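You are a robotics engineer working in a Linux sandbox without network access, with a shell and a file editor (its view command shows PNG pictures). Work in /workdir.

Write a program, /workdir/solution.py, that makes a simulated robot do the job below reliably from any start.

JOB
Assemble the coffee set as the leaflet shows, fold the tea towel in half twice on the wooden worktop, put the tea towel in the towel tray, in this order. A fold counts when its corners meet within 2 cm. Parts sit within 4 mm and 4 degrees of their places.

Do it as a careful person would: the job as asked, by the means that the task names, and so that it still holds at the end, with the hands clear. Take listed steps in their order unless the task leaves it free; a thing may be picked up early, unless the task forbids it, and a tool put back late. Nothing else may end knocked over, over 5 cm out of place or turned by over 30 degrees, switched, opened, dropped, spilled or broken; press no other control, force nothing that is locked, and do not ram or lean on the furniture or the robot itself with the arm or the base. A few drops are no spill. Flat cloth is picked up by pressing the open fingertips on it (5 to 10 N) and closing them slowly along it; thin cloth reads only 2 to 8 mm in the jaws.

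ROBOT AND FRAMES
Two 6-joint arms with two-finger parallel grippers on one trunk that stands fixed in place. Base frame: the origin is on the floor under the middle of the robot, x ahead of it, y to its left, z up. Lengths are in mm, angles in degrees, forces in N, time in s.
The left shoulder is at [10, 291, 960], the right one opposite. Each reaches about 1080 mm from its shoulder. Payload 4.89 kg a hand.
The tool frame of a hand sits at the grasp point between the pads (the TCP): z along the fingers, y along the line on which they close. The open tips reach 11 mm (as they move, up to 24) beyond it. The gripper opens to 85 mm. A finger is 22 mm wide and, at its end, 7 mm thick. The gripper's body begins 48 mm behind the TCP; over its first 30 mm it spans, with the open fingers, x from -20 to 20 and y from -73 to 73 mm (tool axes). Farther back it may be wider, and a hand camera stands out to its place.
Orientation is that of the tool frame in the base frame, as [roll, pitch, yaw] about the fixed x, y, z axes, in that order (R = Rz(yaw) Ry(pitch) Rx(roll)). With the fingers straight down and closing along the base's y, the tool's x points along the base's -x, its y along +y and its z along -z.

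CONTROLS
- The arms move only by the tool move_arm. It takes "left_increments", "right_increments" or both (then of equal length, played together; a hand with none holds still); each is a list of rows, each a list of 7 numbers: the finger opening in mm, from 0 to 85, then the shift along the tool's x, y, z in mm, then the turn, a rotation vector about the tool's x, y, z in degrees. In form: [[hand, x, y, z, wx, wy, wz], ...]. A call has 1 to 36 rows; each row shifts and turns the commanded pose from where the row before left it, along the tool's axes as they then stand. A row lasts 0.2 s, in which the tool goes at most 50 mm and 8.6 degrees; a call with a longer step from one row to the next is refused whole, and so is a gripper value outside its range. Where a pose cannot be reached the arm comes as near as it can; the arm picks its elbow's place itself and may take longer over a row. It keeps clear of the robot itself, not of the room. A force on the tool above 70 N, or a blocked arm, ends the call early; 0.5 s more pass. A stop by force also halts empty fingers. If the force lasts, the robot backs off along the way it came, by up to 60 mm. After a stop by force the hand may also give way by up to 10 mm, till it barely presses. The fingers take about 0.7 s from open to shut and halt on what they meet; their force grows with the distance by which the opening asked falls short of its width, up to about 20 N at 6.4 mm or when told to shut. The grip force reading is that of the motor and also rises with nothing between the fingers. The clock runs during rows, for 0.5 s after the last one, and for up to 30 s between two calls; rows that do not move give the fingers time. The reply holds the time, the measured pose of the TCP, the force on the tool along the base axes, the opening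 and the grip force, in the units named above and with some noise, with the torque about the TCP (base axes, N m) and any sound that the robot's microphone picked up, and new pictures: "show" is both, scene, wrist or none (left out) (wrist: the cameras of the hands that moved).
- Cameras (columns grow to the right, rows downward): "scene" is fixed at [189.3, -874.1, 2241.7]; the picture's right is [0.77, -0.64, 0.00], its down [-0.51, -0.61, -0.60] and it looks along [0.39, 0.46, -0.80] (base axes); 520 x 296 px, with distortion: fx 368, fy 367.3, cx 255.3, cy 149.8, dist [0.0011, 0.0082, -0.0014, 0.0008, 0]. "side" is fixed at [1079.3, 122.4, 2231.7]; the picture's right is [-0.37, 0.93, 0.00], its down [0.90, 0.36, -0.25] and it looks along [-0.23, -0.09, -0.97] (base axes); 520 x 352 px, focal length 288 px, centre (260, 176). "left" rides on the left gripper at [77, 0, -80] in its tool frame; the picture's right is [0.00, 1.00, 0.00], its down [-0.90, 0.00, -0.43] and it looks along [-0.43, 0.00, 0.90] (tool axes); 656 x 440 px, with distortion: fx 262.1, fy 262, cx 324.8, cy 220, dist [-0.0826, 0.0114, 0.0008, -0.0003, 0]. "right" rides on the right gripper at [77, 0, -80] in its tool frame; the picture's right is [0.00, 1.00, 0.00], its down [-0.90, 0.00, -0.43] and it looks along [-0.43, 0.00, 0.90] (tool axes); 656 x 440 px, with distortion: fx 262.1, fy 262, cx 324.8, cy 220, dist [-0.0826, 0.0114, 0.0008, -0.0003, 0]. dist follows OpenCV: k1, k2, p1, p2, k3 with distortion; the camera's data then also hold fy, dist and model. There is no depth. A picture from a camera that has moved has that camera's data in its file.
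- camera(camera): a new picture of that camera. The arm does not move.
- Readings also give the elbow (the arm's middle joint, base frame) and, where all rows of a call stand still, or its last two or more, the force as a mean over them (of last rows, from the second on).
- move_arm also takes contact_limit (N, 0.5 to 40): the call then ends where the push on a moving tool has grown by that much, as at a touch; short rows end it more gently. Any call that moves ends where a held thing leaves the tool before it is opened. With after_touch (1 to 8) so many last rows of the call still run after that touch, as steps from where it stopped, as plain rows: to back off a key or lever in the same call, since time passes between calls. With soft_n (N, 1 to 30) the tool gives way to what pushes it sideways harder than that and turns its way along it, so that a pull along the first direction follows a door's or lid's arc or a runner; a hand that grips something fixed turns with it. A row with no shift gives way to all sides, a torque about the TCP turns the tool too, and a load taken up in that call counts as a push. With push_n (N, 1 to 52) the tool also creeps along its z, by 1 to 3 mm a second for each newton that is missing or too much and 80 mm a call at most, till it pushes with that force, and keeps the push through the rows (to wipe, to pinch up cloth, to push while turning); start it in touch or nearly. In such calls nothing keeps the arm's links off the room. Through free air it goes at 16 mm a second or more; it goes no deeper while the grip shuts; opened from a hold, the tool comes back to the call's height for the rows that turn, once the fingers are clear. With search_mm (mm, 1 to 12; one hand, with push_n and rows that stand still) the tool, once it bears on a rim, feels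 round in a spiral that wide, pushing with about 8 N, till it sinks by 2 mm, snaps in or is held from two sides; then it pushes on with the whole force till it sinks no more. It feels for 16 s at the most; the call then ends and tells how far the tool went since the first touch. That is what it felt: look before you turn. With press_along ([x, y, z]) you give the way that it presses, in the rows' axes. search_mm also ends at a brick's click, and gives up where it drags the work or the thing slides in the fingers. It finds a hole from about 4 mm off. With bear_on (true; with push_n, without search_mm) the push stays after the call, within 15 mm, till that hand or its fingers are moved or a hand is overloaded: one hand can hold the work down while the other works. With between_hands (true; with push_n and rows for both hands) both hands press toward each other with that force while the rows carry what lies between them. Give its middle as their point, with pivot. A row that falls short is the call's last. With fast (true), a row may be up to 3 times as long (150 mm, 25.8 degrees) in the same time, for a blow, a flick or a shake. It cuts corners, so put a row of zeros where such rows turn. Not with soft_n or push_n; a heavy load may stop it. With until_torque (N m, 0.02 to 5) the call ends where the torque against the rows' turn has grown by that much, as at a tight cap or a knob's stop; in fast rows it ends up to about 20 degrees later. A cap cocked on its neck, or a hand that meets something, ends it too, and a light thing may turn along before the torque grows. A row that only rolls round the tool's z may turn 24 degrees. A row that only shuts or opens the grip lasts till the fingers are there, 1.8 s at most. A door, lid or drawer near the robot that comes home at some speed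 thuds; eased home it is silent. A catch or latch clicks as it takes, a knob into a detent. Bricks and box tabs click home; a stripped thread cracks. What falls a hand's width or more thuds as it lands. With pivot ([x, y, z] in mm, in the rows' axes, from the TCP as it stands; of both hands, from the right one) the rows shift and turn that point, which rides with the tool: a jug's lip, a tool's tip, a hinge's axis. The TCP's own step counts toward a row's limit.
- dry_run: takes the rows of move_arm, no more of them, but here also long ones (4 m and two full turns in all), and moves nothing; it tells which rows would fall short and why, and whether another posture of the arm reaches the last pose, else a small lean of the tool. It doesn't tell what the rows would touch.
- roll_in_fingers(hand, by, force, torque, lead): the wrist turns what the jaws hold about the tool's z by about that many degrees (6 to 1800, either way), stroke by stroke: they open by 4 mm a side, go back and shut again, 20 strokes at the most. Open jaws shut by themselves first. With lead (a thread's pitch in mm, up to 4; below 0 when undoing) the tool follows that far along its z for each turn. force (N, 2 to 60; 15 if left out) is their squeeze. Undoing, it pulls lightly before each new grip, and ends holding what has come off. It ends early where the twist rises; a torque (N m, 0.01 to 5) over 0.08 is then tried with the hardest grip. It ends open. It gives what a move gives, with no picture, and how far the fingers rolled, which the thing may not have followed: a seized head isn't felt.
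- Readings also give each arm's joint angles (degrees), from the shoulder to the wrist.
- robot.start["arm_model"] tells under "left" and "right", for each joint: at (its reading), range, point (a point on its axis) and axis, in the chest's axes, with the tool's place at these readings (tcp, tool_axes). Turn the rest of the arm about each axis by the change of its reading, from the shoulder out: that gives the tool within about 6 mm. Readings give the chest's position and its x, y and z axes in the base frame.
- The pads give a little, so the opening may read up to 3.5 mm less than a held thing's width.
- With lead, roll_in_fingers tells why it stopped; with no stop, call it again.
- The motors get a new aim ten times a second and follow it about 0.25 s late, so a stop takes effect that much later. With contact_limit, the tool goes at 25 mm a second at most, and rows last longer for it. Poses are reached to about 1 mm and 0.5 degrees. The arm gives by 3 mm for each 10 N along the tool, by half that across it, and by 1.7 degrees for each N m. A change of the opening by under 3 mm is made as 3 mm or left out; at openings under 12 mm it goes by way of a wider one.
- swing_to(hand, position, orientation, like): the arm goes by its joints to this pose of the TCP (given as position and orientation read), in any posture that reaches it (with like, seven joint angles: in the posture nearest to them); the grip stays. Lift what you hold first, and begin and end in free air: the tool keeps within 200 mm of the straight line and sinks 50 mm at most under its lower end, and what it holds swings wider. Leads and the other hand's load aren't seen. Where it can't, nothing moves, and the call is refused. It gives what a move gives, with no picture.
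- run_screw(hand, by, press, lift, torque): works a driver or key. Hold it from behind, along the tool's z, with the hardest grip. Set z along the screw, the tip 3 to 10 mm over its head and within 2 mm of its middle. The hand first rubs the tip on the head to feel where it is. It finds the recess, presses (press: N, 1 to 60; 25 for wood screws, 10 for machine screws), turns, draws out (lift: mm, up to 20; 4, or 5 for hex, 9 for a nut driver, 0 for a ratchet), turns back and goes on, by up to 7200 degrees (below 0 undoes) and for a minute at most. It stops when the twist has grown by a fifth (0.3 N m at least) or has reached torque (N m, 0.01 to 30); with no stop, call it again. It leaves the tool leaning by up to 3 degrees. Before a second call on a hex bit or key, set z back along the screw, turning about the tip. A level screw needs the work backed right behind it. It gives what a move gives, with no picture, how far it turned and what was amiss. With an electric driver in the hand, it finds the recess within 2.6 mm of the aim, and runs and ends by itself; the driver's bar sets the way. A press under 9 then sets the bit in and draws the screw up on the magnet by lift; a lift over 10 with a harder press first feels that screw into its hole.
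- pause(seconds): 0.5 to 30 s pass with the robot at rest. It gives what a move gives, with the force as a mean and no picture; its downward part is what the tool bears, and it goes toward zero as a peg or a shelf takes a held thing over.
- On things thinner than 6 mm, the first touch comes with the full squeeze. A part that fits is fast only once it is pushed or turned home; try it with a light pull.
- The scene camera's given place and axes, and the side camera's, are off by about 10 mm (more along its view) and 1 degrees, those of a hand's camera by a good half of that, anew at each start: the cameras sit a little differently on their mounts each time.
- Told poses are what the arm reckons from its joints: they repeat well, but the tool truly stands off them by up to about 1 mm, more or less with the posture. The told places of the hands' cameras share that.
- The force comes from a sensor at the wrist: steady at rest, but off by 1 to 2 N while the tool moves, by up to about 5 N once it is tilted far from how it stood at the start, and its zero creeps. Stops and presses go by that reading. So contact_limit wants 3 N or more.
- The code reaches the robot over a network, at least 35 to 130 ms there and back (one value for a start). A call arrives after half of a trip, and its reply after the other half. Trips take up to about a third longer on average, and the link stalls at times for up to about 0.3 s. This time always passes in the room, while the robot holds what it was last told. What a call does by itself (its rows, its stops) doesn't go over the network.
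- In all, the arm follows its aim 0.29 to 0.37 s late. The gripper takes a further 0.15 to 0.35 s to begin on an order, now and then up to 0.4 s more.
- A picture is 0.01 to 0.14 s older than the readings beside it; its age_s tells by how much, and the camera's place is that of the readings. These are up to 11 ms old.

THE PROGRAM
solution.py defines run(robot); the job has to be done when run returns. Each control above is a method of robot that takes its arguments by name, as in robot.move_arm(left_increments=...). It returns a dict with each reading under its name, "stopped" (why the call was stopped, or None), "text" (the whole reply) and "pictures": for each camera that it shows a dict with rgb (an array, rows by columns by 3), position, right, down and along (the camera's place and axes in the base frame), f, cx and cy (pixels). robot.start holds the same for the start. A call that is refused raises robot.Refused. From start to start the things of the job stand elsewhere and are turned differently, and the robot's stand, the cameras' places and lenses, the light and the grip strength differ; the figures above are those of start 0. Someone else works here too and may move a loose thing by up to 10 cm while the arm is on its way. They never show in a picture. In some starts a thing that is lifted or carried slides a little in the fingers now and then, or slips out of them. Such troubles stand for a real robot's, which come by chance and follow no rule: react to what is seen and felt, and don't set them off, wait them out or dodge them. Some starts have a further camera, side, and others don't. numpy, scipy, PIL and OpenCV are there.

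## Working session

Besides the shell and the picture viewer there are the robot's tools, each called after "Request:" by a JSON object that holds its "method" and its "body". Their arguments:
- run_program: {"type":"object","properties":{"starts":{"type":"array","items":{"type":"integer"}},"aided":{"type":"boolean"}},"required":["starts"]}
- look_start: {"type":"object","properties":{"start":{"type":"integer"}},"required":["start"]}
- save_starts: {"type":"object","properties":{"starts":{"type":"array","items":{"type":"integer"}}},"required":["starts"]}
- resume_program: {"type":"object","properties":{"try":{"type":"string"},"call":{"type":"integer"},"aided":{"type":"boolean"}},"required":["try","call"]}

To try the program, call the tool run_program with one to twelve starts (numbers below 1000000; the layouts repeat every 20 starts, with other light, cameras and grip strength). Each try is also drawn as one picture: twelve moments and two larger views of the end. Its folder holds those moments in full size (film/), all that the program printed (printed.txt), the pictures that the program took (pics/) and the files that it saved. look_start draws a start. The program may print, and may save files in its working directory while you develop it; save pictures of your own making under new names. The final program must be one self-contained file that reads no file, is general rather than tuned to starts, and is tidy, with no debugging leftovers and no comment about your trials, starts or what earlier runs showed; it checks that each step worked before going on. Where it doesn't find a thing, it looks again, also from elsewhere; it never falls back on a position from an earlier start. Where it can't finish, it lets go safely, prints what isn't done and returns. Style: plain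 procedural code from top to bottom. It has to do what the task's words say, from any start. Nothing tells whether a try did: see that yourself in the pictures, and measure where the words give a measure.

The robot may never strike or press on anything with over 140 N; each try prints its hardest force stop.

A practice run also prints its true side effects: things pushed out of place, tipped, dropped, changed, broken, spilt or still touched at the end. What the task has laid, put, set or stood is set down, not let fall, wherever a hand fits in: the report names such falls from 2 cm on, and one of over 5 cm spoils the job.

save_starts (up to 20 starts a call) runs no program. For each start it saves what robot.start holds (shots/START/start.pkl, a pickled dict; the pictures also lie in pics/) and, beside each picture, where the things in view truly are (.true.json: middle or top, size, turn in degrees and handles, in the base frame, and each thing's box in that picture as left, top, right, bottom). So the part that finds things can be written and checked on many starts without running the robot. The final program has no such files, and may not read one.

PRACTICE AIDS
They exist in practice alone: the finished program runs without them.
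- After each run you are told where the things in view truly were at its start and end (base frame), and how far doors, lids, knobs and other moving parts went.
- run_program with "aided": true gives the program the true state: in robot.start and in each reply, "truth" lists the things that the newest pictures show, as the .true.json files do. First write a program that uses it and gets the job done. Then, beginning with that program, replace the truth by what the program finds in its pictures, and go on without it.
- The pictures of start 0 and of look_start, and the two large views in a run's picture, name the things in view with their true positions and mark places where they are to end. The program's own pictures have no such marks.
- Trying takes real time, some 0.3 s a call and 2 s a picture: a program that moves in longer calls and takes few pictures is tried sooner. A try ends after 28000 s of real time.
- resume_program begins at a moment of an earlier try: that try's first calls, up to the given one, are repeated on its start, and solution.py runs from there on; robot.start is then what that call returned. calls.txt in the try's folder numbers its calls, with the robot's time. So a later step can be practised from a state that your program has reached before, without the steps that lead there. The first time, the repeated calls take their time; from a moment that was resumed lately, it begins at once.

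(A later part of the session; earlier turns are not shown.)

```bash
cd /workdir; cat mk.sh; wc -l src/*.py; cat src/a_head.py src/b_move.py
```

```text
#!/bin/sh
cd /workdir; cat src/[a-z]_*.py > main.py; cat main.py "$@" > solution.py; python3 -c "import ast;ast.parse(open('solution.py').read())"; wc -l main.py
   78 src/a_head.py
  185 src/b_move.py
  190 src/c_see.py
  227 src/d_set.py
   63 src/dbg.py
   23 src/dbg2.py
  280 src/e_towel.py
   22 src/z_run.py
 1068 total
"""Assembles the coffee set, folds the tea towel in half twice and lays it in the towel tray.

A pose is [x, y, z, lean_x, lean_y, spin]: the point between the shut fingertips (mm, base frame), how far the
fingers lean from straight down toward +x and +y, and their turn about the vertical (degrees).
"""
import itertools

import cv2
import numpy as np
from scipy import ndimage
from scipy.optimize import least_squares
from scipy.spatial.transform import Rotation

TABLE = 910.0                       # height of the worktop
HANDS = ('left', 'right')
SIDE = {'left': 1, 'right': -1}
DOWN = np.diag([-1.0, 1.0, -1.0])   # tool axes with the fingers straight down
TIP = 24.0                          # the shut fingertips lie this far beyond the TCP
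CAMERA = np.array([77.0, 0.0, -80.0 - TIP])
REACH = 805.0                       # the most that stretch() may be

# The parts in the leaflet's order. width and opening: of the grip; hold: height of the fingertips over the
# part's foot; seat: height of its foot over the worktop once in place; sure: score at which it counts as seen.
PARTS = {
    'tasting glass': dict(radius=29, height=70, width=57, opening=80, hold=38, seat=8.3, ring='big ring', sure=0.42),
    'filter saucer': dict(radius=40, height=18, width=79.5, opening=85, hold=4, seat=72, ring='big ring', sure=0.58),
    'filter chamber': dict(radius=26, height=52, width=51.5, opening=74, hold=26, seat=79.7, ring='big ring', sure=0.55),
    'filter press': dict(radius=22, height=41, width=12, opening=36, hold=31, seat=82.3, ring='big ring', sure=0.62),
    'filter lid': dict(radius=28, height=27, width=16, opening=38, hold=16, seat=125.4, ring='big ring', sure=0.68),
    'milk pot': dict(radius=19, height=44, width=37, opening=58, hold=14, seat=8, ring='small ring', sure=0.62),
}
RINGS = ('big ring', 'small ring')
RING_SPACING = 79.0

TOWEL = (301.0, 403.0)              # the open towel, front to back and side to side
TRAY = (250.0, 300.0)               # the tray's rim, side to side and front to back
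THINNEST = 0.7                      # the jaws read more than this with cloth in them
OVERHANG = 30                       # how far the near hem is drawn over the front edge
TAKEN_UP = 43                       # the cloth that the pinch and the crease take up in the first fold
OUT = ((-3, -36), (-50, -40))
ASIDE = 2                           # how far the first fold sets the top layer to the right
SIDE_OVER = 8                       # how far the second fold reaches over, as the top layers draw back when carried

# The second fold's arc: the share of the way gone and the height of the hands there.
ARC = ((0, 0.03, 0.25, 0.45, 0.55, 0.65, 0.8, 0.92, 1), (0, 14, 105, 182, 190, 162, 92, 30, 0))
# The spine's way down into the tray: its place to the left of the tray's middle and its height.
TRAY_WAY = ((-140, 130), (-55, 130), (35, 80), (78, 22))

# A picture is read in three tones: brightness, blue against red, and green against both.
LIGHT, BLUE, GREEN = 0, 1, 2
FAINT = (0.05, 0.025, 0.012)        # slope per mm of each tone below which an edge counts for little

# The level circles that each thing shows: tone, +1 where the tone falls outward, radius, height over its foot.
CIRCLES = {
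    'tasting glass': [(BLUE, 1, 29.5, 70), (BLUE, -1, 25.5, 70), (BLUE, 1, 24.5, 10), (GREEN, 1, 29.5, 68)],
    'filter saucer': [(BLUE, 1, 40.5, 18), (LIGHT, 1, 26, 9), (LIGHT, -1, 29, 9)],
    'filter chamber': [(BLUE, 1, 26.5, 52), (LIGHT, -1, 23, 52)],
    'filter press': [(BLUE, 1, 22.5, 5), (BLUE, 1, 6, 41)],
    'filter lid': [(BLUE, 1, 28, 8), (LIGHT, -1, 8.5, 22)],
    'milk pot': [(BLUE, 1, 19.5, 44), (LIGHT, -1, 15, 42)],
    'big ring': [(GREEN, 1, 36.5, 11), (GREEN, -1, 27, 10)],
    'small ring': [(GREEN, 1, 26, 10), (GREEN, -1, 17, 10)],
}
PRESS_KNOB = [(LIGHT, 1, 6, 41)]    # all that shows of the press inside the chamber

# Viewpoints over the worktop: the camera's x, y and z, then the hand's tilt and spin.
SURVEY = {
    'left': [(640, 480, 1270, 0, 0), (760, 560, 1230, 0, -75), (620, 300, 1220, 12, 0), (760, 300, 1230, 0, 75),
             (680, 330, 1270, 0, -30)],
    'right': [(640, -400, 1270, 0, 0), (740, -490, 1230, 0, 75), (620, -280, 1220, 12, 0), (740, -170, 1230, 0, -75),
              (640, -100, 1270, 0, 0)],
}
PARKED = {'left': (450, 450, 1150, 0, 0, 0), 'right': (450, -450, 1150, 0, 0, 0)}

now = {}      # the robot, its newest readings and the openings last asked for
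known = {}    # what has been seen: camera corrections, the worktop's bounds and the foot of each thing


# ---------------------------------------------------------------- poses and moves

def vec(*values):
    return np.array(values, float)


def norm(a):
    return np.linalg.norm(a, axis=-1)


def heading(angle):
    return vec(np.cos(np.radians(angle)), np.sin(np.radians(angle)), 0)


def posed(point, tilt=0, spin=0):
    """The pose whose fingers lean by tilt away from the side that the camera is on."""
    return np.r_[point, tilt * heading(spin)[:2], spin]


def shifted(p, x=0, y=0, z=0):
    return p + vec(x, y, z, 0, 0, 0)


def axes(poses):
    """The tool axes (as columns) of one pose or of many."""
    lean = Rotation.from_rotvec(poses[..., [4, 3, 5]] * (1, -1, 0), degrees=True)
    spin = Rotation.from_rotvec(poses[..., 3:] * (0, 0, 1), degrees=True)
    return (lean * spin).as_matrix() @ DOWN


def pose(hand):
    R = Rotation.from_euler('xyz', now[hand + '_orientation'], degrees=True).as_matrix()
    level = max(norm(R[:2, 2]), 1e-9)
    lean = R[:2, 2] / level * np.degrees(np.arctan2(level, -R[2, 2]))
    rest = DOWN @ axes(vec(0, 0, 0, *lean, 0)).T @ R @ DOWN
    return np.r_[now[hand + '_position'] + TIP * R[:, 2], lean, np.degrees(np.arctan2(rest[1, 0], rest[0, 0]))]


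def width(hand):
    return now[hand + '_grip_width']


def stretch(hand, poses):
    """The distance that the upper arm and the forearm have to span for these poses."""
    z = axes(poses)[..., 2]
    wrist = poses[..., :3] - (242 + TIP) * z - (60, 420 * SIDE[hand], 960)
    turn = np.arctan2(wrist[..., 1], wrist[..., 0]) + SIDE[hand] * np.arcsin(134 / norm(wrist[..., :2]))
    out = np.stack([np.cos(turn), np.sin(turn), 0 * turn], -1)
    link = np.cross(z, np.cross((0, 0, 1), out))
    joint = wrist - 100 * link / norm(link)[..., None]
    return np.hypot((joint * out).sum(-1), joint[..., 2])


def reachable(hand, p):
    """The pose p, drawn back toward the robot as far as the hand's reach needs."""
    while stretch(hand, p) > REACH and p[0] > 400:
        p = shifted(p, -5)
    return p


def play(paths, grips=None, **options):
    """Plays one pose and opening a row for each hand; tells whether all rows ran and the hands got there."""
    count = len(next(iter(paths.values())))
    openings = {h: np.broadcast_to(now[h + '_asked'] if grips is None else grips, count) for h in paths}
    for first in range(0, count, 36):
        rows = {}
        for hand, path in paths.items():
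            chain = np.vstack([pose(hand), path[first:first + 36]])
            R = axes(chain)
            tcp = chain[:, :3] - TIP * R[:, :, 2]
            shifts = np.einsum('ni,nij->nj', np.diff(tcp, axis=0), R[:-1])
            turns = Rotation.from_matrix(R[:-1].transpose(0, 2, 1) @ R[1:]).as_rotvec(degrees=True)
            rows[hand + '_increments'] = np.c_[openings[hand][first:first + 36], shifts, turns].tolist()
            now[hand + '_asked'] = rows[hand + '_increments'][-1][0]
        last = first + 36 >= count
        now.update(now['robot'].move_arm(**rows, **(options if last else {**options, 'show': 'none'})))
        short = max(norm(pose(hand)[:3] - path[:first + 36][-1][:3]) for hand, path in paths.items())
        if now['stopped'] or short > (6 if last else 10) and 'push_n' not in options:
            return False
    return True


def move(ways, grip=None, step=40, rest=0, **options):
    """Moves the hands in step through their poses, at most step mm a row, then rests for so many rows."""
    chains = {hand: np.vstack([pose(hand), way]) for hand, way in ways.items()}
    legs = [np.abs(np.diff(chain, axis=0)) for chain in chains.values()]
    rows = np.max([np.maximum(norm(d[:, :3]) / step, (norm(d[:, 3:5]) + d[:, 5]) / 7.5) for d in legs], axis=0)
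    clock = np.r_[0, np.cumsum(rows + 1e-6)]
    ticks = np.r_[np.linspace(0, clock[-1], int(np.ceil(clock[-1])) + 1)[1:], [clock[-1]] * rest]
    paths = {hand: np.stack([np.interp(ticks, clock, c) for c in chain.T], 1) for hand, chain in chains.items()}
    return play(paths, grip, **options)


def stay(hands, grips, **options):
    return play({hand: np.tile(pose(hand), (len(grips), 1)) for hand in hands}, grips, **options)


def release(hand):
    """Lowers what a hand still holds till it touches, and lets it go."""
    if THINNEST < width(hand) and now[hand + '_asked'] < width(hand) - 0.5:
        move({hand: np.r_[pose(hand)[:2], TABLE + 4, pose(hand)[3:]]}, step=5, contact_limit=4)
        stay([hand], [min(width(hand) + 14, 85)])


def require(worked, failure):
    if not worked:
        raise RuntimeError(failure)


# ---------------------------------------------------------------- keeping clear of things

def finger_end(opening):
    """Where the fingers end along the tool's z, from the shut fingertips."""
    return np.interp(opening, (20, 36, 58, 72, 85), (0, -1.5, -5, -8.5, -13))


def hull(opening):
    """Points on the gripper and its camera, in tool axes from the shut fingertips."""
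    end, half = finger_end(opening), opening / 2
    boxes = [((-11, 11), (half, half + 8), (end - 20, end)), ((-13, 13), (half, half + 18), (end - 40, end - 20)),
             ((-18, 18), (half, min(73, half + 33)), (-72, end - 40)),
             ((-20, 20), (0, min(73, half + 38)), (-102, -72)), ((40, 102), (0, 35), (-144, -90))]
    points = [np.array(list(itertools.product(*[np.linspace(*span, 4) for span in box]))) for box in boxes]
    points += [[44 * heading(a) + (0, 0, z) for a in range(0, 181, 22)] for z in (-102, -134, -174)]
    points = np.vstack(points)
    return np.vstack([points, points * (1, -1, 1)])


def obstacles(but=None):
    """The board and the parts as upright cylinders: x, y, radius and the height of the top."""
    big, small = (known[ring] for ring in RINGS)
    things = [(*(big + (small - big) * k)[:2], 50, TABLE + 13) for k in (-0.1, 0.45, 0.95)]
    for name, part in PARTS.items():
        if name != but and name in known:
            things.append((*known[name][:2], part['radius'], known[name][2] + part['height']))
    return things


def spread(poses, points):
    return poses[:, None, :3] + points @ axes(poses).transpose(0, 2, 1)


def clearance(poses, points, things):
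    """For each pose, how near the points come to the things or to the leaflet, which leans back."""
    P = spread(poses, points)
    gap = 0.8 * (known['leaflet'] + 0.6 * (P[..., 2] - TABLE) - P[..., 0])
    for x, y, radius, top in things:
        gap = np.minimum(gap, np.hypot(np.maximum(norm(P[..., :2] - (x, y)) - radius, 0), np.maximum(P[..., 2] - top, 0)))
    return gap.min(1)


def lowest(poses, points, things, beside, above):
    """For each pose, the least height at which the points pass everything by these margins."""
    P = spread(poses, points)
    floor = np.maximum(TABLE + above, TABLE + (P[..., 0] + beside - known['leaflet']) / 0.6)
    for x, y, radius, top in things:
        floor = np.where(norm(P[..., :2] - (x, y)) < radius + beside, np.maximum(floor, top + above), floor)
    return poses[:, 2] + (floor - P[..., 2]).max(1)


def travel(goal, points, things, margin=22, **options):
    """Takes the right hand to the goal, or as low over it as is clear, by the shortest clear way within reach."""
    start = pose('right')
    vias = [goal] + [end + np.r_[radius * heading(a), 0, 0, 0] for end in (start, goal) for radius in (90, 180)
                     for a in range(0, 360, 45)]
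    best = None
    for via in vias:
        way = np.vstack([np.linspace(a, b, 2 + int(max(norm((b - a)[:2]) / 12, abs(b - a)[5] / 6)))
                         for a, b in ((start, via), (via, goal))])
        gone = np.r_[0, np.cumsum(norm(np.diff(way[:, :2], axis=0)) + np.abs(np.diff(way[:, 5])))]
        beside = np.minimum(margin, 3 + 0.2 * np.minimum(gone, gone[-1] - gone))
        floor = lowest(way, points, things, beside[:, None], margin)
        z = (floor - 2 * np.maximum(np.abs(gone - gone[:, None]) - 12, 0)).max(1)
        z = np.maximum(z, np.interp(gone, gone[[0, -1]], (start[2], goal[2])))
        way[:, 2] = np.minimum(np.maximum.accumulate(z), np.maximum.accumulate(z[::-1])[::-1])
        way = np.vstack([way, shifted(goal, z=max(floor[-1] - goal[2], 0))])
        beyond = max(stretch('right', way).max() - max(REACH + 5, stretch('right', start)), 0)
        cost = gone[-1] + 3 * way[:, 2].max() + 1000 * beyond
        if best is None or cost < best[0]:
            best = (cost, way)
        if via is goal and beyond == 0:
            break
    return move({'right': best[1]}, **options)
```

```bash
cd /workdir; cat src/e_towel.py src/z_run.py
```

```text
# ---------------------------------------------------------------- finding the tea towel and the tray

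def outline(views, low, high, z):
    """The corners of the largest pale or red-striped patch in an area: near right, far right, far left, near left."""
    P = plane(low, high, 1, z)
    light, blue, green = (np.nan_to_num(mosaic(views, P, tone, 0)) for tone in (LIGHT, BLUE, GREEN))
    pale = (blue > 0.19) & (green < 0.12) & ((light > -0.15) | (P[..., 0] > known['edge'] + 4))
    mask = ndimage.binary_closing(np.pad(pale | (green < -0.09), 9, 'edge'), np.ones((9, 1)))
    points = P[largest(ndimage.binary_opening(mask, np.ones((5, 5)))[9:-9, 9:-9])]
    corners = []
    for way in ((-1, -1, 0), (1, -1, 0), (1, 1, 0), (-1, 1, 0)):
        tip = points[(points @ way).argmax()]
        dx, dy, _ = ((tip - points) * way).T
        depths = [((across < 19.5) & (np.abs(along - 17.5) < 10)).sum() / 20 for across, along in ((dx, dy), (dy, dx))]
        corners.append(tip + way * (vec(*depths, 0) - 19.5))
    return np.array(corners)


def largest(mask):
    patches = ndimage.label(mask)[0]
    return patches == np.bincount(patches[mask], minlength=1).argmax()


def sides(corners):
    """The lengths of an outline's right, far, left and near side."""
    return norm(np.roll(corners, -1, 0) - corners)


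def depths(corners):
    """How far the far corners lie from the hem that overhangs the front edge."""
    return corners[1:3, 0] - known['edge'] + OVERHANG


def see_towel(middle, z):
    """Holds both cameras over the towel, which shows its full length, and returns the corners of its outline."""
    x, y = np.clip(middle[0] - TOWEL[0] / 2, known['edge'], 680), middle[1]
    for back, height in ((0, 310), (40, 350), (-20, 270)):
        goals = {hand: reachable(hand, viewpoint(x - back, y + 160 * SIDE[hand], TABLE + height, 0, 0)) for hand in HANDS}
        move({hand: [shifted(pose(hand), z=max(TABLE + 100 - pose(hand)[2], 0)), goals[hand]] for hand in HANDS},
             grip=85, rest=2, show='wrist')
        corners = outline([view(hand) for hand in HANDS], (known['edge'] - 45, y - 330), (known['leaflet'] - 10, y + 330), TABLE + z)
        if np.abs(sides(corners)[1::2] - TOWEL[1]).max() < 22:
            return corners
        y = np.clip(corners[:, 1].mean(), y - 60, y + 60)
    raise RuntimeError('the tea towel was not found lying flat')


def look_down(point, height):
    """The left camera's view of a point on the worktop from about this height."""
    move({'left': reachable('left', viewpoint(point[0] - height / 4, point[1], TABLE + height, 0, 0))}, grip=85, rest=2, show='wrist')
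    return view('left')


def see_stack(middle):
    """Returns the corners of the outline of the twice folded towel, which lies about this middle."""
    for height in (290, 340, 250):
        corners = outline([look_down(middle, height)], middle - 190, middle + 190, TABLE + 8)
        if np.abs(sides(corners) - np.tile(TOWEL, 2) / 2 + 5).max() < 35:
            return corners
        middle = corners.mean(0)
    raise RuntimeError('the tea towel was not found folded twice')


def find_tray(views):
    """Looks for the green tray and notes the middle of its rim and its turn."""
    P = plane((known['edge'] - 60, 0), (known['edge'] + 600, 900), 2, TABLE + 30)
    green = ndimage.binary_opening(np.nan_to_num(mosaic(views, P, GREEN, 0.25)) > 0.16, np.ones((9, 9)))
    middle, size, turn = cv2.minAreaRect(np.float32(P[largest(green)][:, :2]))
    found = norm(np.sort(size) - TRAY) < 30
    if found:
        known['tray'], known['tray turn'] = vec(*middle, TABLE), (turn + 45) % 90 - 45
    return found


def see_tray():
    for x, y, height in ((0, 0, 360), (-40, -70, 390), (-40, 70, 390)):
        if find_tray([look_down(known['tray'] + (x, y, 0), height)]):
            return
    raise RuntimeError('the towel tray was not found')


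# ---------------------------------------------------------------- handling the tea towel

def press(hands, opening, force):
    for _ in range(4):
        stay(hands, [opening] * 4, push_n=force)
        if all(now[hand + '_force'][2] > force - 3 for hand in hands):
            break


def pinch(hands, opening, anchor=(0, 0, 0)):
    """Presses the open fingertips on the cloth and closes them along it; the finger toward anchor stays put."""
    press(hands, opening, 8)
    grips = np.r_[np.linspace(opening, 0, 7)[1:], 0, 0, 0, 0]
    paths = {}
    for hand in hands:
        p = pose(hand)
        paths[hand] = np.array([shifted(p, *vec(*anchor) * (opening - grip) / 2 + axes(p)[:, 0] * 0.15 * (-1) ** k)
                                for k, grip in enumerate(grips)])
    play(paths, grips, push_n=8)
    return has_cloth(hands)


def has_cloth(hands):
    return all(width(hand) > THINNEST for hand in hands)


def carry(paths):
    """Carries the cloth along the paths; where a hand loses it on the first half, takes it back."""
    if play(paths) and has_cloth(paths):
        return True
    row = norm(paths['left'][:, :3] - pose('left')[:3]).argmin()
    late = row > len(paths['left']) / 2
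    move({hand: path[row:] if late else path[row::-1] for hand, path in paths.items()}, step=20)
    return late


def raise_hands(hands, height):
    move({hand: shifted(pose(hand), z=height) for hand in hands}, step=20)


def leaning(hand, point, spin, toward):
    """The pose of the fingertips at a point, leaning toward that side (+1 is left) as far as reach and room need."""
    for lean in range(0, 36, 2):
        p = vec(*point, 0, toward * lean, spin) + vec(0, 0, 11 * np.sin(np.radians(lean)), 0, 0, 0)
        if stretch(hand, shifted(p, z=30)) < REACH - 5 and clearance(p[None], hull(36), obstacles())[0] > 12:
            break
    return p


def slide_to_edge(near):
    """Slides the open towel by its near corners till that hem hangs over the front edge, clear of the board."""
    right = min(max(-110, known['big ring'][1] + 130, known['small ring'][1] + 80), near[0, 1])
    near = {'right': near[0], 'left': near[1]}
    spots = {hand: posed(near[hand] + (30, -30 * SIDE[hand], 2), 0, 90 * SIDE[hand]) for hand in HANDS}
    move({hand: [reachable(hand, shifted(spots[hand], z=170)), spots[hand]] for hand in HANDS}, grip=0, step=30)
    press(HANDS, 0, 6)
    move({hand: shifted(pose(hand), known['edge'] - OVERHANG - near[hand][0], right - near['right'][1]) for hand in HANDS},
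         step=12, push_n=6)
    raise_hands(HANDS, 70)
    return see_towel(vec(0, right + TOWEL[1] / 2), 2)


def fold_forward(corners):
    """Brings the far hem to the near one with both hands."""
    far = {'right': corners[1], 'left': corners[2]}
    along = (corners[2] - corners[1]) / norm(corners[2] - corners[1])
    across = np.cross((0, 0, 1), along) * (TOWEL[0] - TAKEN_UP)
    grips = {hand: leaning(hand, (*far[hand][:2] - (2.5, 16 * SIDE[hand]), TABLE + 1), 90 * SIDE[hand], -SIDE[hand])
             for hand in HANDS}
    move({hand: [shifted(grips[hand], -40, 0, 50), shifted(grips[hand], z=3)] for hand in HANDS}, grip=36, step=25)
    s = np.linspace(0.04, 0.98, 22)[:, None]
    arc = np.c_[(across - ASIDE * along) * (1 - np.cos(np.pi * s)) / 2 + (7 + 105 * np.sin(np.pi * s)) * (0, 0, 1), s * (35, 0, 0)]
    upright = np.maximum(2 * s - 1, 0) * (0, 0, 0, 1, 1, 0)
    over = pinch(HANDS, 36) and carry({hand: grips[hand] * (1 - upright) + arc for hand in HANDS})
    stay(HANDS, [20 if over else 36])
    move({hand: [shifted(pose(hand), -25 * over, 0, 15), shifted(pose(hand), -60, 0, 100)] for hand in HANDS}, step=12)
    return see_towel(vec(0, corners[:, 1].mean()), 7 if over else 2)


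def take_hems(hem):
    """Closes the right hand's level fingers on the overhanging hems, anew until both layers are pressed flat."""
    move({'right': shifted(hem, *-45 * axes(hem)[:, 2])}, grip=50)
    move({'right': hem}, step=10, contact_limit=6)
    for _ in range(4):
        stay(['right'], [22, 0])
        if width('right') < 4:
            break
    return has_cloth(['right'])


def take_crease(crease):
    for _ in range(2):
        move({'left': [shifted(crease, z=26), shifted(crease, z=4)]}, grip=30, step=15)
        if pinch(['left'], 30, anchor=(-1, 0, 0)):
            return True
        crease = shifted(crease, -4)
    return False


def fold_sideways(corners, skew):
    """Brings the left end to the right one: the right hand takes both hems where they overhang, the left the crease."""
    left, middle = corners[3, 1], corners[:, 1].mean()
    hem = vec(known['edge'] - 2, left - 14, TABLE + 3, 88, 0, 90)
    while stretch('right', hem) > REACH and hem[4] < 30:
        hem[3:] = np.r_[88 * heading(hem[4] * 0.8 + 2)[:2], 90 + hem[4] * 0.8 + 2]
    crease = vec(corners[2, 0] - 6, corners[2, 1] - 13, TABLE + 1, 0, 0, -90)
    move({'left': [shifted(pose('left'), y=60), shifted(crease, z=106)],
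          'right': [vec(known['edge'] - 70, left - 300, TABLE + 150, 30, 0, -20), shifted(hem, -70, -150, 90)]}, grip=46)
    over = take_hems(hem) and take_crease(crease)
    if over:
        start = {'right': pose('right'), 'left': np.r_[pose('left')[:2], crease[2:]]}
        goal = {hand: (p[0] + skew, 2 * middle - p[1] - SIDE_OVER) for hand, p in start.items()}
        end = {'right': vec(*goal['right'], TABLE + 22, 78, 0, -90),
               'left': leaning('left', (*goal['left'], TABLE + 14), 90, -1)}
        s = np.linspace(0.02, 1, 34)[:, None]
        way = (1 - np.cos(np.pi * s)) / 4 + s / 2
        lift = np.interp(way, *ARC) * vec(0, 0, 1, 0, 0, 0)
        over = carry({hand: start[hand] + (end[hand] - start[hand]) * np.c_[way, way, way, s, s, s] + lift for hand in HANDS})
    stay(['left'], [26])
    raise_hands(['left'], 110)
    stay(['right'], [18])
    move({'right': [shifted(pose('right'), *k) for k in OUT]}, step=8)
    move({'right': [vec(known['edge'] - 125, -250, TABLE + 120, 30, 0, 0), vec(*PARKED['right'])]})
    return over


def push_stack(corners, x):
    """Slides the folded towel under the open fingertips till its near side lies at this x."""
    middle = corners.mean(0)
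    p = posed((*middle[:2], TABLE + 8))
    move({'left': [shifted(p, z=70), p]}, grip=70, step=25)
    press(['left'], 70, 5)
    shift = x - corners[[0, 3], 0].mean()
    move({'left': shifted(pose('left'), shift)}, step=6, push_n=5)
    raise_hands(['left'], 80)
    return middle + (shift, 0, 0)


def fold_towel():
    """Folds the towel in half twice at the front edge and slides it back on to the worktop; returns its middle."""
    near = see_towel(known['towel'], 2)[[0, 3]]
    for _ in range(3):
        corners = slide_to_edge(near)
        if depths(corners).max() < TOWEL[0] + 7:
            break
        near = corners[1:3] - (TOWEL[0], 0, 0)
    else:
        raise RuntimeError('the tea towel could not be slid to the edge')
    skew = corners[1, 0] - corners[2, 0] + 1
    for _ in range(3):
        corners = fold_forward(corners)
        if depths(corners).min() < TOWEL[0] - 40:
            break
    require(np.abs(depths(corners) - TOWEL[0] / 2).max() < 20, 'the first fold did not come out')
    for attempt in range(3):
        if attempt:
            corners = see_towel(corners.mean(0), 7)
        if fold_sideways(corners, skew):
            return push_stack(see_stack(vec(known['edge'] + 60, corners[0, 1] + TOWEL[1] / 4, TABLE)), known['edge'] + 50)
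    raise RuntimeError('the second fold was not made')


def lay_in_tray(corners):
    """Pinches the folded towel at its spine, lifts it and lays it down across the tray; returns about where it lies."""
    middle, turn = known['tray'], known['tray turn']
    spine = (corners[2] + corners[3]) / 2
    p = vec(spine[0], spine[1] - 5, TABLE + 1, 0, 0, 0)
    move({'left': shifted(p, z=60)}, grip=38, step=25)
    move({'left': shifted(p, z=6)}, step=6, contact_limit=6)
    lies = corners.mean(0)
    if pinch(['left'], 38, anchor=(0, -1, 0)):
        start = posed((*pose('left')[:2], TABLE))
        lies = middle + np.clip((start[:3] - middle) @ heading(turn), -35, 35) * heading(turn)
        down = [posed(lies + y * heading(turn + 90) + (0, 0, z), 0, turn) for y, z in TRAY_WAY]
        if not move({'left': [shifted(start, z=30), shifted(start, z=TRAY_WAY[0][1])] + down}, step=14):
            release('left')
            lies = vec(*pose('left')[:2], TABLE) - (0, 80, 0)
    stay(['left'], [24])
    raise_hands(['left'], 120)
    return lies


def is_in_tray(middle):
    """Whether the folded towel lies within the rim, with the tray's green showing before and behind it."""
    corners, turn = see_stack(middle), known['tray turn']
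    within = np.abs((corners - known['tray']) @ np.c_[heading(turn + 90), heading(turn)]) < vec(*TRAY) / 2 + 8
    beside = np.linspace(corners[:2], corners[:1:-1], 12) + vec((-18, 0, 0), (18, 0, 0))
    return within.all() and (mosaic([view('left')], beside, GREEN) > 0.1).mean() > 0.6


def put_towel_away(middle):
    for _ in range(3):
        see_tray()
        middle = lay_in_tray(see_stack(middle))
        if is_in_tray(middle):
            return
    raise RuntimeError('the tea towel could not be laid in the tray')


# ---------------------------------------------------------------- the job

def run(robot):
    now.clear()
    now.update(robot.start, robot=robot, left_asked=85, right_asked=85)
    known.clear()
    known.update(left=np.zeros(6), right=np.zeros(6))
    left_to_do = ['assemble the coffee set', 'fold the tea towel', 'put the tea towel in the tray']
    try:
        first_look()
        assemble()
        left_to_do.pop(0)
        travel(vec(known['edge'], -300, TABLE + 200, 0, 0, 0), hull(85), obstacles())
        middle = fold_towel()
        left_to_do.pop(0)
        put_towel_away(middle)
    except (RuntimeError, robot.Refused) as failure:
        print(f'Not done: {", ".join(left_to_do)} ({failure}).')
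        for hand in HANDS:
            release(hand)
        move({hand: shifted(pose(hand), z=max(TABLE + 180 - pose(hand)[2], 0)) for hand in HANDS}, step=15)
    move({hand: vec(*PARKED[hand]) for hand in HANDS})
```

```bash
cd /workdir; cat src/c_see.py src/d_set.py
```

```text
# ---------------------------------------------------------------- pictures

def view(hand):
    """The newest picture of a hand's camera, with its tones and the pixels that the fingers leave free."""
    picture = now['pictures'][hand]
    log = np.log(picture['rgb'].astype(np.float32) + 6)
    tones = [log.mean(2), log[..., 2] - log[..., 0], log[..., 1] - 0.55 * log[..., 0] - 0.45 * log[..., 2]]
    t = 8 + 1.1 * width(hand)
    finger = np.array([(0, 408), (t + 10, 408), (t + 12, 355), (t + 8, 330), (t - 12, 280), (t - 12, 256), (t + 36, 256),
                       (t + 80, 325), (t + 150, 335), (t + 235, 425), (t + 235, 445), (0, 445)])
    free = np.ones(log.shape[:2], np.uint8)
    for side in (1, -1):
        cv2.fillPoly(free, [np.int32(finger * (side, 1) + (picture['cx'], picture['cy'] - 220))], 0)
    return dict(picture, hand=hand, tones=tones, free=free, position=vec(*picture['position']),
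                axes=np.array([picture['right'], picture['down'], picture['along']], float))


def eye(v, correction=None):
    """The place and the axes (as rows) of a view's camera, corrected for how it sits on its mount."""
    c = known[v['hand']] if correction is None else correction
    return v['position'] + c[:3] @ v['axes'], Rotation.from_rotvec(c[3:], degrees=True).as_matrix() @ v['axes']


def project(v, points):
    place, R = eye(v)
    q = (points - place) @ R.T
    depth = np.maximum(q[..., 2], 1)
    x, y = q[..., 0] / depth, q[..., 1] / depth
    k1, k2, p1, p2, k3 = v.get('dist', np.zeros(5))
    r = np.minimum(x * x + y * y, 4)
    s = 1 + r * (k1 + r * (k2 + r * k3))
    column = v['f'] * (x * s + 2 * p1 * x * y + p2 * (r + 2 * x * x)) + v['cx']
    row = v.get('fy', v['f']) * (y * s + p1 * (r + 2 * y * y) + 2 * p2 * x * y) + v['cy']
    return np.stack([column, row], -1).astype(np.float32)


def plane(low, high, cell, z):
    """A grid of points at height z; its rows go along x and its columns along y."""
    x, y = np.meshgrid(*[np.arange(low[k], high[k] + 1e-6, cell) for k in (0, 1)], indexing='ij')
    return np.stack([x, y, np.full_like(x, z)], -1)


def sample(image, pixels):
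    return cv2.remap(image, pixels, None, cv2.INTER_LINEAR)


def blur(image, sigma):
    return cv2.GaussianBlur(image, (0, 0), sigma)


def matches(a, b, half, span):
    """Where patches of one flattened picture lie in another: row, column, shift and how firm the shift is."""
    for r, c in np.argwhere((a[1] & b[1])[::20, ::20]) * 20:
        n = half + span
        s = cv2.matchTemplate(b[0][r - n:r + n + 1, c - n:c + n + 1], a[0][r - half:r + half + 1, c - half:c + half + 1],
                              cv2.TM_CCOEFF_NORMED)
        i, j = np.unravel_index(s.argmax(), s.shape)
        if s[i, j] < 0.6 or not (0 < i < 2 * span and 0 < j < 2 * span):
            continue
        k = s[i - 1:i + 2, j - 1:j + 2].astype(float)
        mixed = (k[0, 2] + k[2, 0] - k[0, 0] - k[2, 2]) / 4
        bend = np.array([[2 * k[1, 1] - k[0, 1] - k[2, 1], mixed], [mixed, 2 * k[1, 1] - k[1, 0] - k[1, 2]]])
        if np.linalg.eigvalsh(bend)[0] > 0.004:
            shift = vec(i, j) - span + np.linalg.solve(bend, vec(k[2, 1] - k[0, 1], k[1, 2] - k[1, 0]) / 2)
            yield r, c, shift, np.linalg.cholesky(bend / 0.2)


def calibrate(views):
    """Finds how both hand cameras sit on their mounts, from the wood grain that their views have in common."""
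    cell, half = 1.5, 14
    P = plane((560, -680), (1150, 700), cell, TABLE)
    for span in (12, 3):
        flat = []
        for v in views:
            pixels = project(v, P)
            light = sample(v['tones'][LIGHT], pixels)
            seen = sample(v['free'], pixels) * (norm(P - v['position']) < 560)
            flat.append((np.clip(blur(light, 0.8) - blur(light, 4), -0.08, 0.08),
                         cv2.erode(seen, np.ones((2 * (half + span) + 1,) * 2, np.uint8), borderValue=0)))
        pairs = []
        for i, j in itertools.combinations(range(len(views)), 2):
            found = [(P[r, c], P[r, c] + vec(*shift * cell, 0), firm) for r, c, shift, firm in matches(flat[i], flat[j], half, span)]
            if found:
                here, there, firm = map(np.array, zip(*found))
                rays = [(v, (points - eye(v)[0]) @ eye(v)[1].T) for v, points in ((views[i], here), (views[j], there))]
                pairs.append((*rays, firm))

        def landing(x, v, rays):
            place, R = eye(v, x[:6] if v['hand'] == 'left' else x[6:])
            d = rays @ R
            return place[:2] + d[:, :2] * (TABLE - place[2]) / d[:, 2:]

        def misses(x):
            apart = [np.einsum('ni,nij->nj', landing(x, *a) - landing(x, *b), firm).ravel() for a, b, firm in pairs]
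            return np.concatenate(apart + [x * np.tile((0.1, 0.1, 0.1, 0.8, 0.8, 0.8), 2)])

        x = np.r_[known['left'], known['right']]
        for scale in (3, 1, 0.4):
            x = least_squares(misses, x, loss='cauchy', f_scale=scale).x
        known['left'], known['right'] = x[:6], x[6:]
    agree = np.abs(misses(x)) < 0.6
    return agree.sum() > 400 and agree.mean() > 0.5


def circle_map(views, circles, low, high, cell, z, least=0.6):
    """How well a thing with these circles fits the views (up to 1) with its foot at each point of a grid."""
    n = int(43 / cell) + 2
    dx, dy = np.mgrid[-n:n + 1, -n:n + 1] * cell
    distance = np.hypot(dx, dy) + 1e-6
    total = weight = 0
    for tone, sign, radius, height in circles:
        P = plane(low[:2] - n * cell, high[:2] + n * cell, cell, z + height)
        ring = np.exp(-2 * ((distance - radius) / cell) ** 2)
        ring /= ring.sum()
        along_x = along_y = seen = 0
        for v in views:
            pixels = project(v, P)
            trust = cv2.erode(sample(v['free'], pixels), None) * np.clip((560 - norm(P - v['position'])) / 200, 0, 1)
            gx, gy = np.gradient(sample(v['tones'][tone], pixels), cell)
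            k = trust / np.sqrt(gx * gx + gy * gy + FAINT[tone] ** 2)
            along_x, along_y, seen = along_x + gx * k, along_y + gy * k, seen + trust
        total = total - sign * (cv2.filter2D(along_x, -1, ring * dx / distance) + cv2.filter2D(along_y, -1, ring * dy / distance))
        weight = weight + cv2.filter2D(seen, -1, ring)
    return (total / np.maximum(weight, least * len(circles)))[n:-n, n:-n]


def spot(views, circles, near, span, least=0.6):
    """The score and the foot of the best fit within span (mm, one value or one for x and y) of a foot."""
    for cell in (1.5, 0.5) if np.max(span) > 12 else (0.5,):
        fit = blur(circle_map(views, circles, near[:2] - span, near[:2] + span, cell, near[2], least), 0.5 / cell)
        near = np.r_[near[:2] - span + cell * vec(*np.unravel_index(fit.argmax(), fit.shape)), near[2]]
        span = 3
    return fit.max(), near


def mosaic(views, P, tone, share=0.5):
    """A tone at the points P: of the views that see a point, the one that this share of them lies below."""
    layers = []
    for v in views:
        pixels = project(v, P)
        layers.append(np.where(sample(v['free'], pixels) > 0, sample(v['tones'][tone], pixels) - wood(v)[tone], np.nan))
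    layers = np.sort(layers, axis=0)
    rank = np.maximum(np.isfinite(layers).sum(0) - 1, 0) * share
    return np.take_along_axis(layers, rank.astype(int)[None], 0)[0]


def wood(v):
    """The tones of bare wood in a view: the reddest large part of what it shows of the worktop."""
    if 'wood' not in v:
        pixels = project(v, plane((620, -600), (1100, 700), 6, TABLE))
        tones = np.stack([sample(tone, pixels)[sample(v['free'], pixels) > 0] for tone in v['tones']], 1)
        low, high = np.percentile(tones[:, BLUE], (10, 25))
        v['wood'] = np.median(tones[(tones[:, BLUE] >= low) & (tones[:, BLUE] <= high)], axis=0)
    return v['wood']


def find_front_edge(views):
    P = plane((480, -450), (760, 450), 1, TABLE)
    blue = np.nan_to_num(mosaic(views, P, BLUE), nan=0.5)
    step = np.median(blue[:-4] - blue[4:], axis=1)
    require(step.max() > 0.1, 'the front edge of the worktop was not found')
    return P[ndimage.gaussian_filter1d(step, 1).argmax() + 2, 0, 0]


def find_leaflet(views):
    """The x of the leaflet's foot: the nearest long pale band behind the parts."""
    feet = np.array([known[name] for name in CIRCLES if name in known])
    P = plane((feet[:, 0].max(), feet[:, 1].min()), (known['edge'] + 600, feet[:, 1].max()), 2, TABLE)
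    pale = ndimage.binary_opening(np.nan_to_num(mosaic(views, P, BLUE)) > 0.25, np.ones((2, 70)))
    rows = np.flatnonzero(pale.any(1))
    return P[rows[0] if len(rows) else -1, 0, 0] - 5


def viewpoint(x, y, z, tilt, spin):
    p = posed((x, y, z), tilt, spin)
    return shifted(p, *-axes(p) @ CAMERA)


def survey(hands, aside=0):
    """Pictures from every viewpoint of these hands, moved aside by so many mm."""
    views = []
    for k in range(len(SURVEY['right'])):
        goals = {hand: shifted(viewpoint(*SURVEY[hand][k]), -aside, aside) for hand in hands}
        if k == 0 and 'leaflet' in known:
            travel(goals['right'], hull(85), obstacles())
        move(goals, grip=85, rest=2, show='wrist')
        views += [view(hand) for hand in hands if hand in now['pictures']]
    return views


# ---------------------------------------------------------------- the coffee set

def seat_of(name):
    return known[PARTS[name]['ring']] + (0, 0, PARTS[name]['seat'])


def find_board(views):
    middle, span = vec(known['edge'] + 220, -290, TABLE), vec(220, 390)
    (big_score, big), (small_score, small) = (spot(views, CIRCLES[ring], middle, span) for ring in RINGS)
    found = big_score > 0.35 and small_score > 0.35 and abs(norm(big - small) - RING_SPACING) < 4
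    if found:
        known.update(zip(RINGS, (big, small)))
    return found


def find_part(views, name):
    """Looks for an upright part on the worktop and on the board."""
    middle, span = vec(known['edge'] + 220, -290, TABLE), vec(220, 390)
    fits = [spot(views, CIRCLES[name], middle, span)]
    if RINGS[0] in known:
        fits.append(spot(views, CIRCLES[name], (known[RINGS[0]] + known[RINGS[1]]) / 2 + (0, 0, 8), 80))
    score, foot = max(fits, key=lambda fit: fit[0])
    found = score > 0.7 * PARTS[name]['sure']
    if found:
        known[name] = foot
    return found


def first_look():
    """Calibrates the cameras and finds the worktop's bounds, the board and the parts."""
    views = []
    for aside in (0, 40, -40):
        views = views[-10:] + survey(HANDS, aside)
        if calibrate(views):
            known['edge'] = find_front_edge(views)
            if all([find_part(views, name) for name in PARTS] + [find_board(views), find_tray(views)]):
                known['leaflet'] = find_leaflet(views)
                known['towel'] = outline(views, (known['edge'] + 5, -400), (known['leaflet'] - 10, known['tray'][1]), TABLE).mean(0)
                move({'left': vec(*PARKED['left'])})
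                return
    raise RuntimeError('the board, the six parts and the tray were not all found')


def look_again(loose):
    """Surveys the board and the loose parts anew; the first of these has to be found."""
    for aside in (0, 40):
        views = survey(['right'], aside)
        find_board(views)
        if [find_part(views, name) for name in loose][0]:
            return
    raise RuntimeError(f'the {loose[0]} was not found')


def follow(v, loose):
    """Updates the loose parts that a view shows, also where they have been moved; returns their names."""
    shown = []
    for name in loose:
        for span in (8, 115):
            score, foot = spot([v], CIRCLES[name], known[name], span)
            if score > PARTS[name]['sure']:
                known[name] = foot
                shown.append(name)
                break
    return shown


def grip_pose(name, foot, tilt, spin):
    """The pose in which the fingers hold a part that stands at this foot."""
    part = PARTS[name]
    p = posed(foot, tilt, spin)
    lean = np.sin(np.radians(abs(tilt)))
    over = part['hold'] + (11 * lean if name in ('filter saucer', 'filter lid') else 0)
    return shifted(p, *(vec(0, 0, over) - axes(p)[:, 2] * finger_end(part['width'])))


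def plan_grip(name):
    """The tilt, and the spins for picking and for seating, that keep the hand clear and within reach."""
    part = PARTS[name]
    tilts, spins = np.arange(-16, 25, 2), np.arange(-170, 171, 10)
    under = [thing for thing in obstacles(name) if norm(vec(*thing[:2]) - seat_of(name)[:2]) < 10]
    beside = [thing for thing in obstacles(name) if thing not in under]
    rise = part['height'] - part['hold'] + 30
    merits = []
    for foot, opening, things in ((known[name], part['opening'], obstacles(name)), (seat_of(name), part['width'] + 12, beside)):
        poses = np.array([grip_pose(name, foot, tilt, spin) for tilt in tilts for spin in spins])
        beyond = np.maximum(stretch('right', shifted(poses, z=max(rise, 70))), stretch('right', poses)) - REACH
        wrist = np.degrees(np.arctan2(foot[1] + 420, foot[0] - 60)) - 10 - poses[:, 5]
        beyond = np.maximum(beyond, np.abs(wrist) - 166)
        merit = np.minimum(clearance(poses, hull(opening), things), 16) - np.abs(poses[:, 5]) / 40 - 2 * np.maximum(beyond, 0)
        merits.append(merit.reshape(len(tilts), -1))
    k = (merits[0].max(1) + merits[1].max(1) - 0.4 * np.abs(tilts)).argmax()
    return tilts[k], spins[merits[0][k].argmax()], spins[merits[1][k].argmax()]


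def hover_over(p, height):
    """A pose about so high over p that is clear of everything and within reach."""
    p = shifted(p, z=height)
    for _ in range(60):
        p[2] = max(p[2], lowest(p[None], hull(85), obstacles(), 24, 24)[0])
        if stretch('right', p) < REACH:
            break
        p[:2] += 4 * (vec(60, -420) - p[:2]) / norm(vec(60, -420) - p[:2])
    return p


def pick(name, loose):
    """Looks at a part from above and grips it; returns the tilt and the spin for seating it, or None."""
    part = PARTS[name]
    for _ in range(3):
        planned = {other: known[other] for other in loose}
        tilt, spin, seat_spin = plan_grip(name)
        hover = hover_over(grip_pose(name, known[name], tilt, spin), part['height'] - part['hold'] + 50)
        travel(hover, hull(85), obstacles(), grip=85, rest=2, show='wrist')
        if name not in follow(view('right'), loose):
            return None
        if all(norm(known[other] - planned[other]) < 8 for other in loose):
            break
    p = grip_pose(name, known[name], tilt, spin)
    above = shifted(p, z=part['height'] - part['hold'] + 8)
    if not travel(above, hull(part['opening']), obstacles(name), margin=8, grip=part['opening'], step=25, rest=1):
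        return None
    if move({'right': p}, step=10, contact_limit=5):
        stay(['right'], [max(part['width'] - 8, 0)])
        if holding(name):
            return tilt, seat_spin
    let_go(part['opening'], above[2] - pose('right')[2])
    return None


def holding(name):
    return -3.5 < width('right') - PARTS[name]['width'] < 2


def let_go(opening, rise):
    stay(['right'], [min(opening, 85)])
    move({'right': shifted(pose('right'), z=rise)}, step=12)


def board_in_place(name, load):
    """Whether the ring or the saucer that shows past the held part is still where it was."""
    v = view('right')
    outline = project(v, spread(pose('right')[None], load)[0])
    cv2.fillConvexPoly(v['free'], cv2.convexHull(np.int32(outline)), 0)
    mark = 'filter saucer' if name in ('filter chamber', 'filter press', 'filter lid') else PARTS[name]['ring']
    score, foot = spot([v], CIRCLES[mark][:1], known[mark], 8, least=0.2)
    return score > 0.45 and norm(foot - known[mark]) < 4.5


def set_down(name, foot, tilt, spin, held, load):
    """Carries the held part over a foot; returns the pose that sets it there, or None if it has slipped out."""
    p = posed(foot, tilt, spin)
    p = shifted(p, *-axes(p) @ held)
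    arrived = travel(p, np.vstack([hull(PARTS[name]['width']), load]), obstacles(name), margin=19, step=22, rest=2, show='wrist')
    require(arrived or not holding(name), f'the {name} could not be carried to its place')
    return p if holding(name) else None


def touch_down(p, lift):
    """Raises the held part by lift and lowers it over p till it touches; returns how far above p it does."""
    if lift:
        raised = shifted(pose('right'), z=lift)
        move({'right': [raised, np.r_[p[:2], raised[2], p[3:]]]}, step=7)
    move({'right': shifted(p, z=-6)}, step=4, contact_limit=4)
    return pose('right')[2] - p[2]


def lower(p, rim):
    """Lowers the held part on to its seat; where it bears as high as a rim, taps round for the lowest place."""
    places, heights = [p], [touch_down(p, 0)]
    for angle in (0, 180, 60, 240, 120, 300):
        if heights[-1] < rim or np.ptp(heights) > 3:
            break
        places.append(shifted(p, *1.8 * heading(p[5] + angle)))
        heights.append(touch_down(places[-1], 7))
    for _ in range(3):
        if pose('right')[2] - p[2] > min(heights) + 1.5:
            touch_down(places[np.argmin(heights)], 7)


def put(name, tilt, spin):
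    """Seats the held part, or puts it back if the board has been moved; tells whether it is seen in its place."""
    part = PARTS[name]
    start, source = pose('right'), known[name]
    R = axes(start)
    held = (source - start[:3]) @ R * (1, 0, 1)
    load = held + np.array([part['radius'] * heading(a) + (0, 0, z) for a in range(0, 360, 30) for z in (0, part['height'])]) @ R
    target = seat_of(name)
    p = set_down(name, target, tilt, spin, held, load)
    if p is not None and not board_in_place(name, load):
        target = source
        p = set_down(name, target, tilt, start[5], held, load)
    if p is None:
        now.update(now['robot'].pause(seconds=1.5))
        return False
    lower(p, 30 if name == 'filter press' else 2.3)
    known[name] = target
    clear = part['height'] - part['hold'] + 6
    if name == 'filter press':
        let_go(part['width'] + 4, clear)
        move({'right': shifted(pose('right'), z=20)}, grip=4, step=12)
    else:
        let_go(part['width'] + 12, clear)
    travel(hover_over(pose('right'), 30), hull(85), obstacles(), step=25)
    stay(['right'], [85, 85], show='wrist')
    return target is not source and is_seated([view('right')], name)


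def is_seated(views, name):
    score, foot = spot(views, PRESS_KNOB if name == 'filter press' else CIRCLES[name], seat_of(name), 12)
    if score > 0.4:
        known[name] = foot
    return score > 0.4 and norm(foot - seat_of(name)) < 4.5


def assemble():
    for k, name in enumerate(PARTS):
        loose = list(PARTS)[k:]
        for attempt in range(6):
            if attempt:
                look_again(loose)
            grip = pick(name, loose)
            if grip is not None and put(name, *grip):
                break
        else:
            raise RuntimeError(f'the {name} could not be seated')
```

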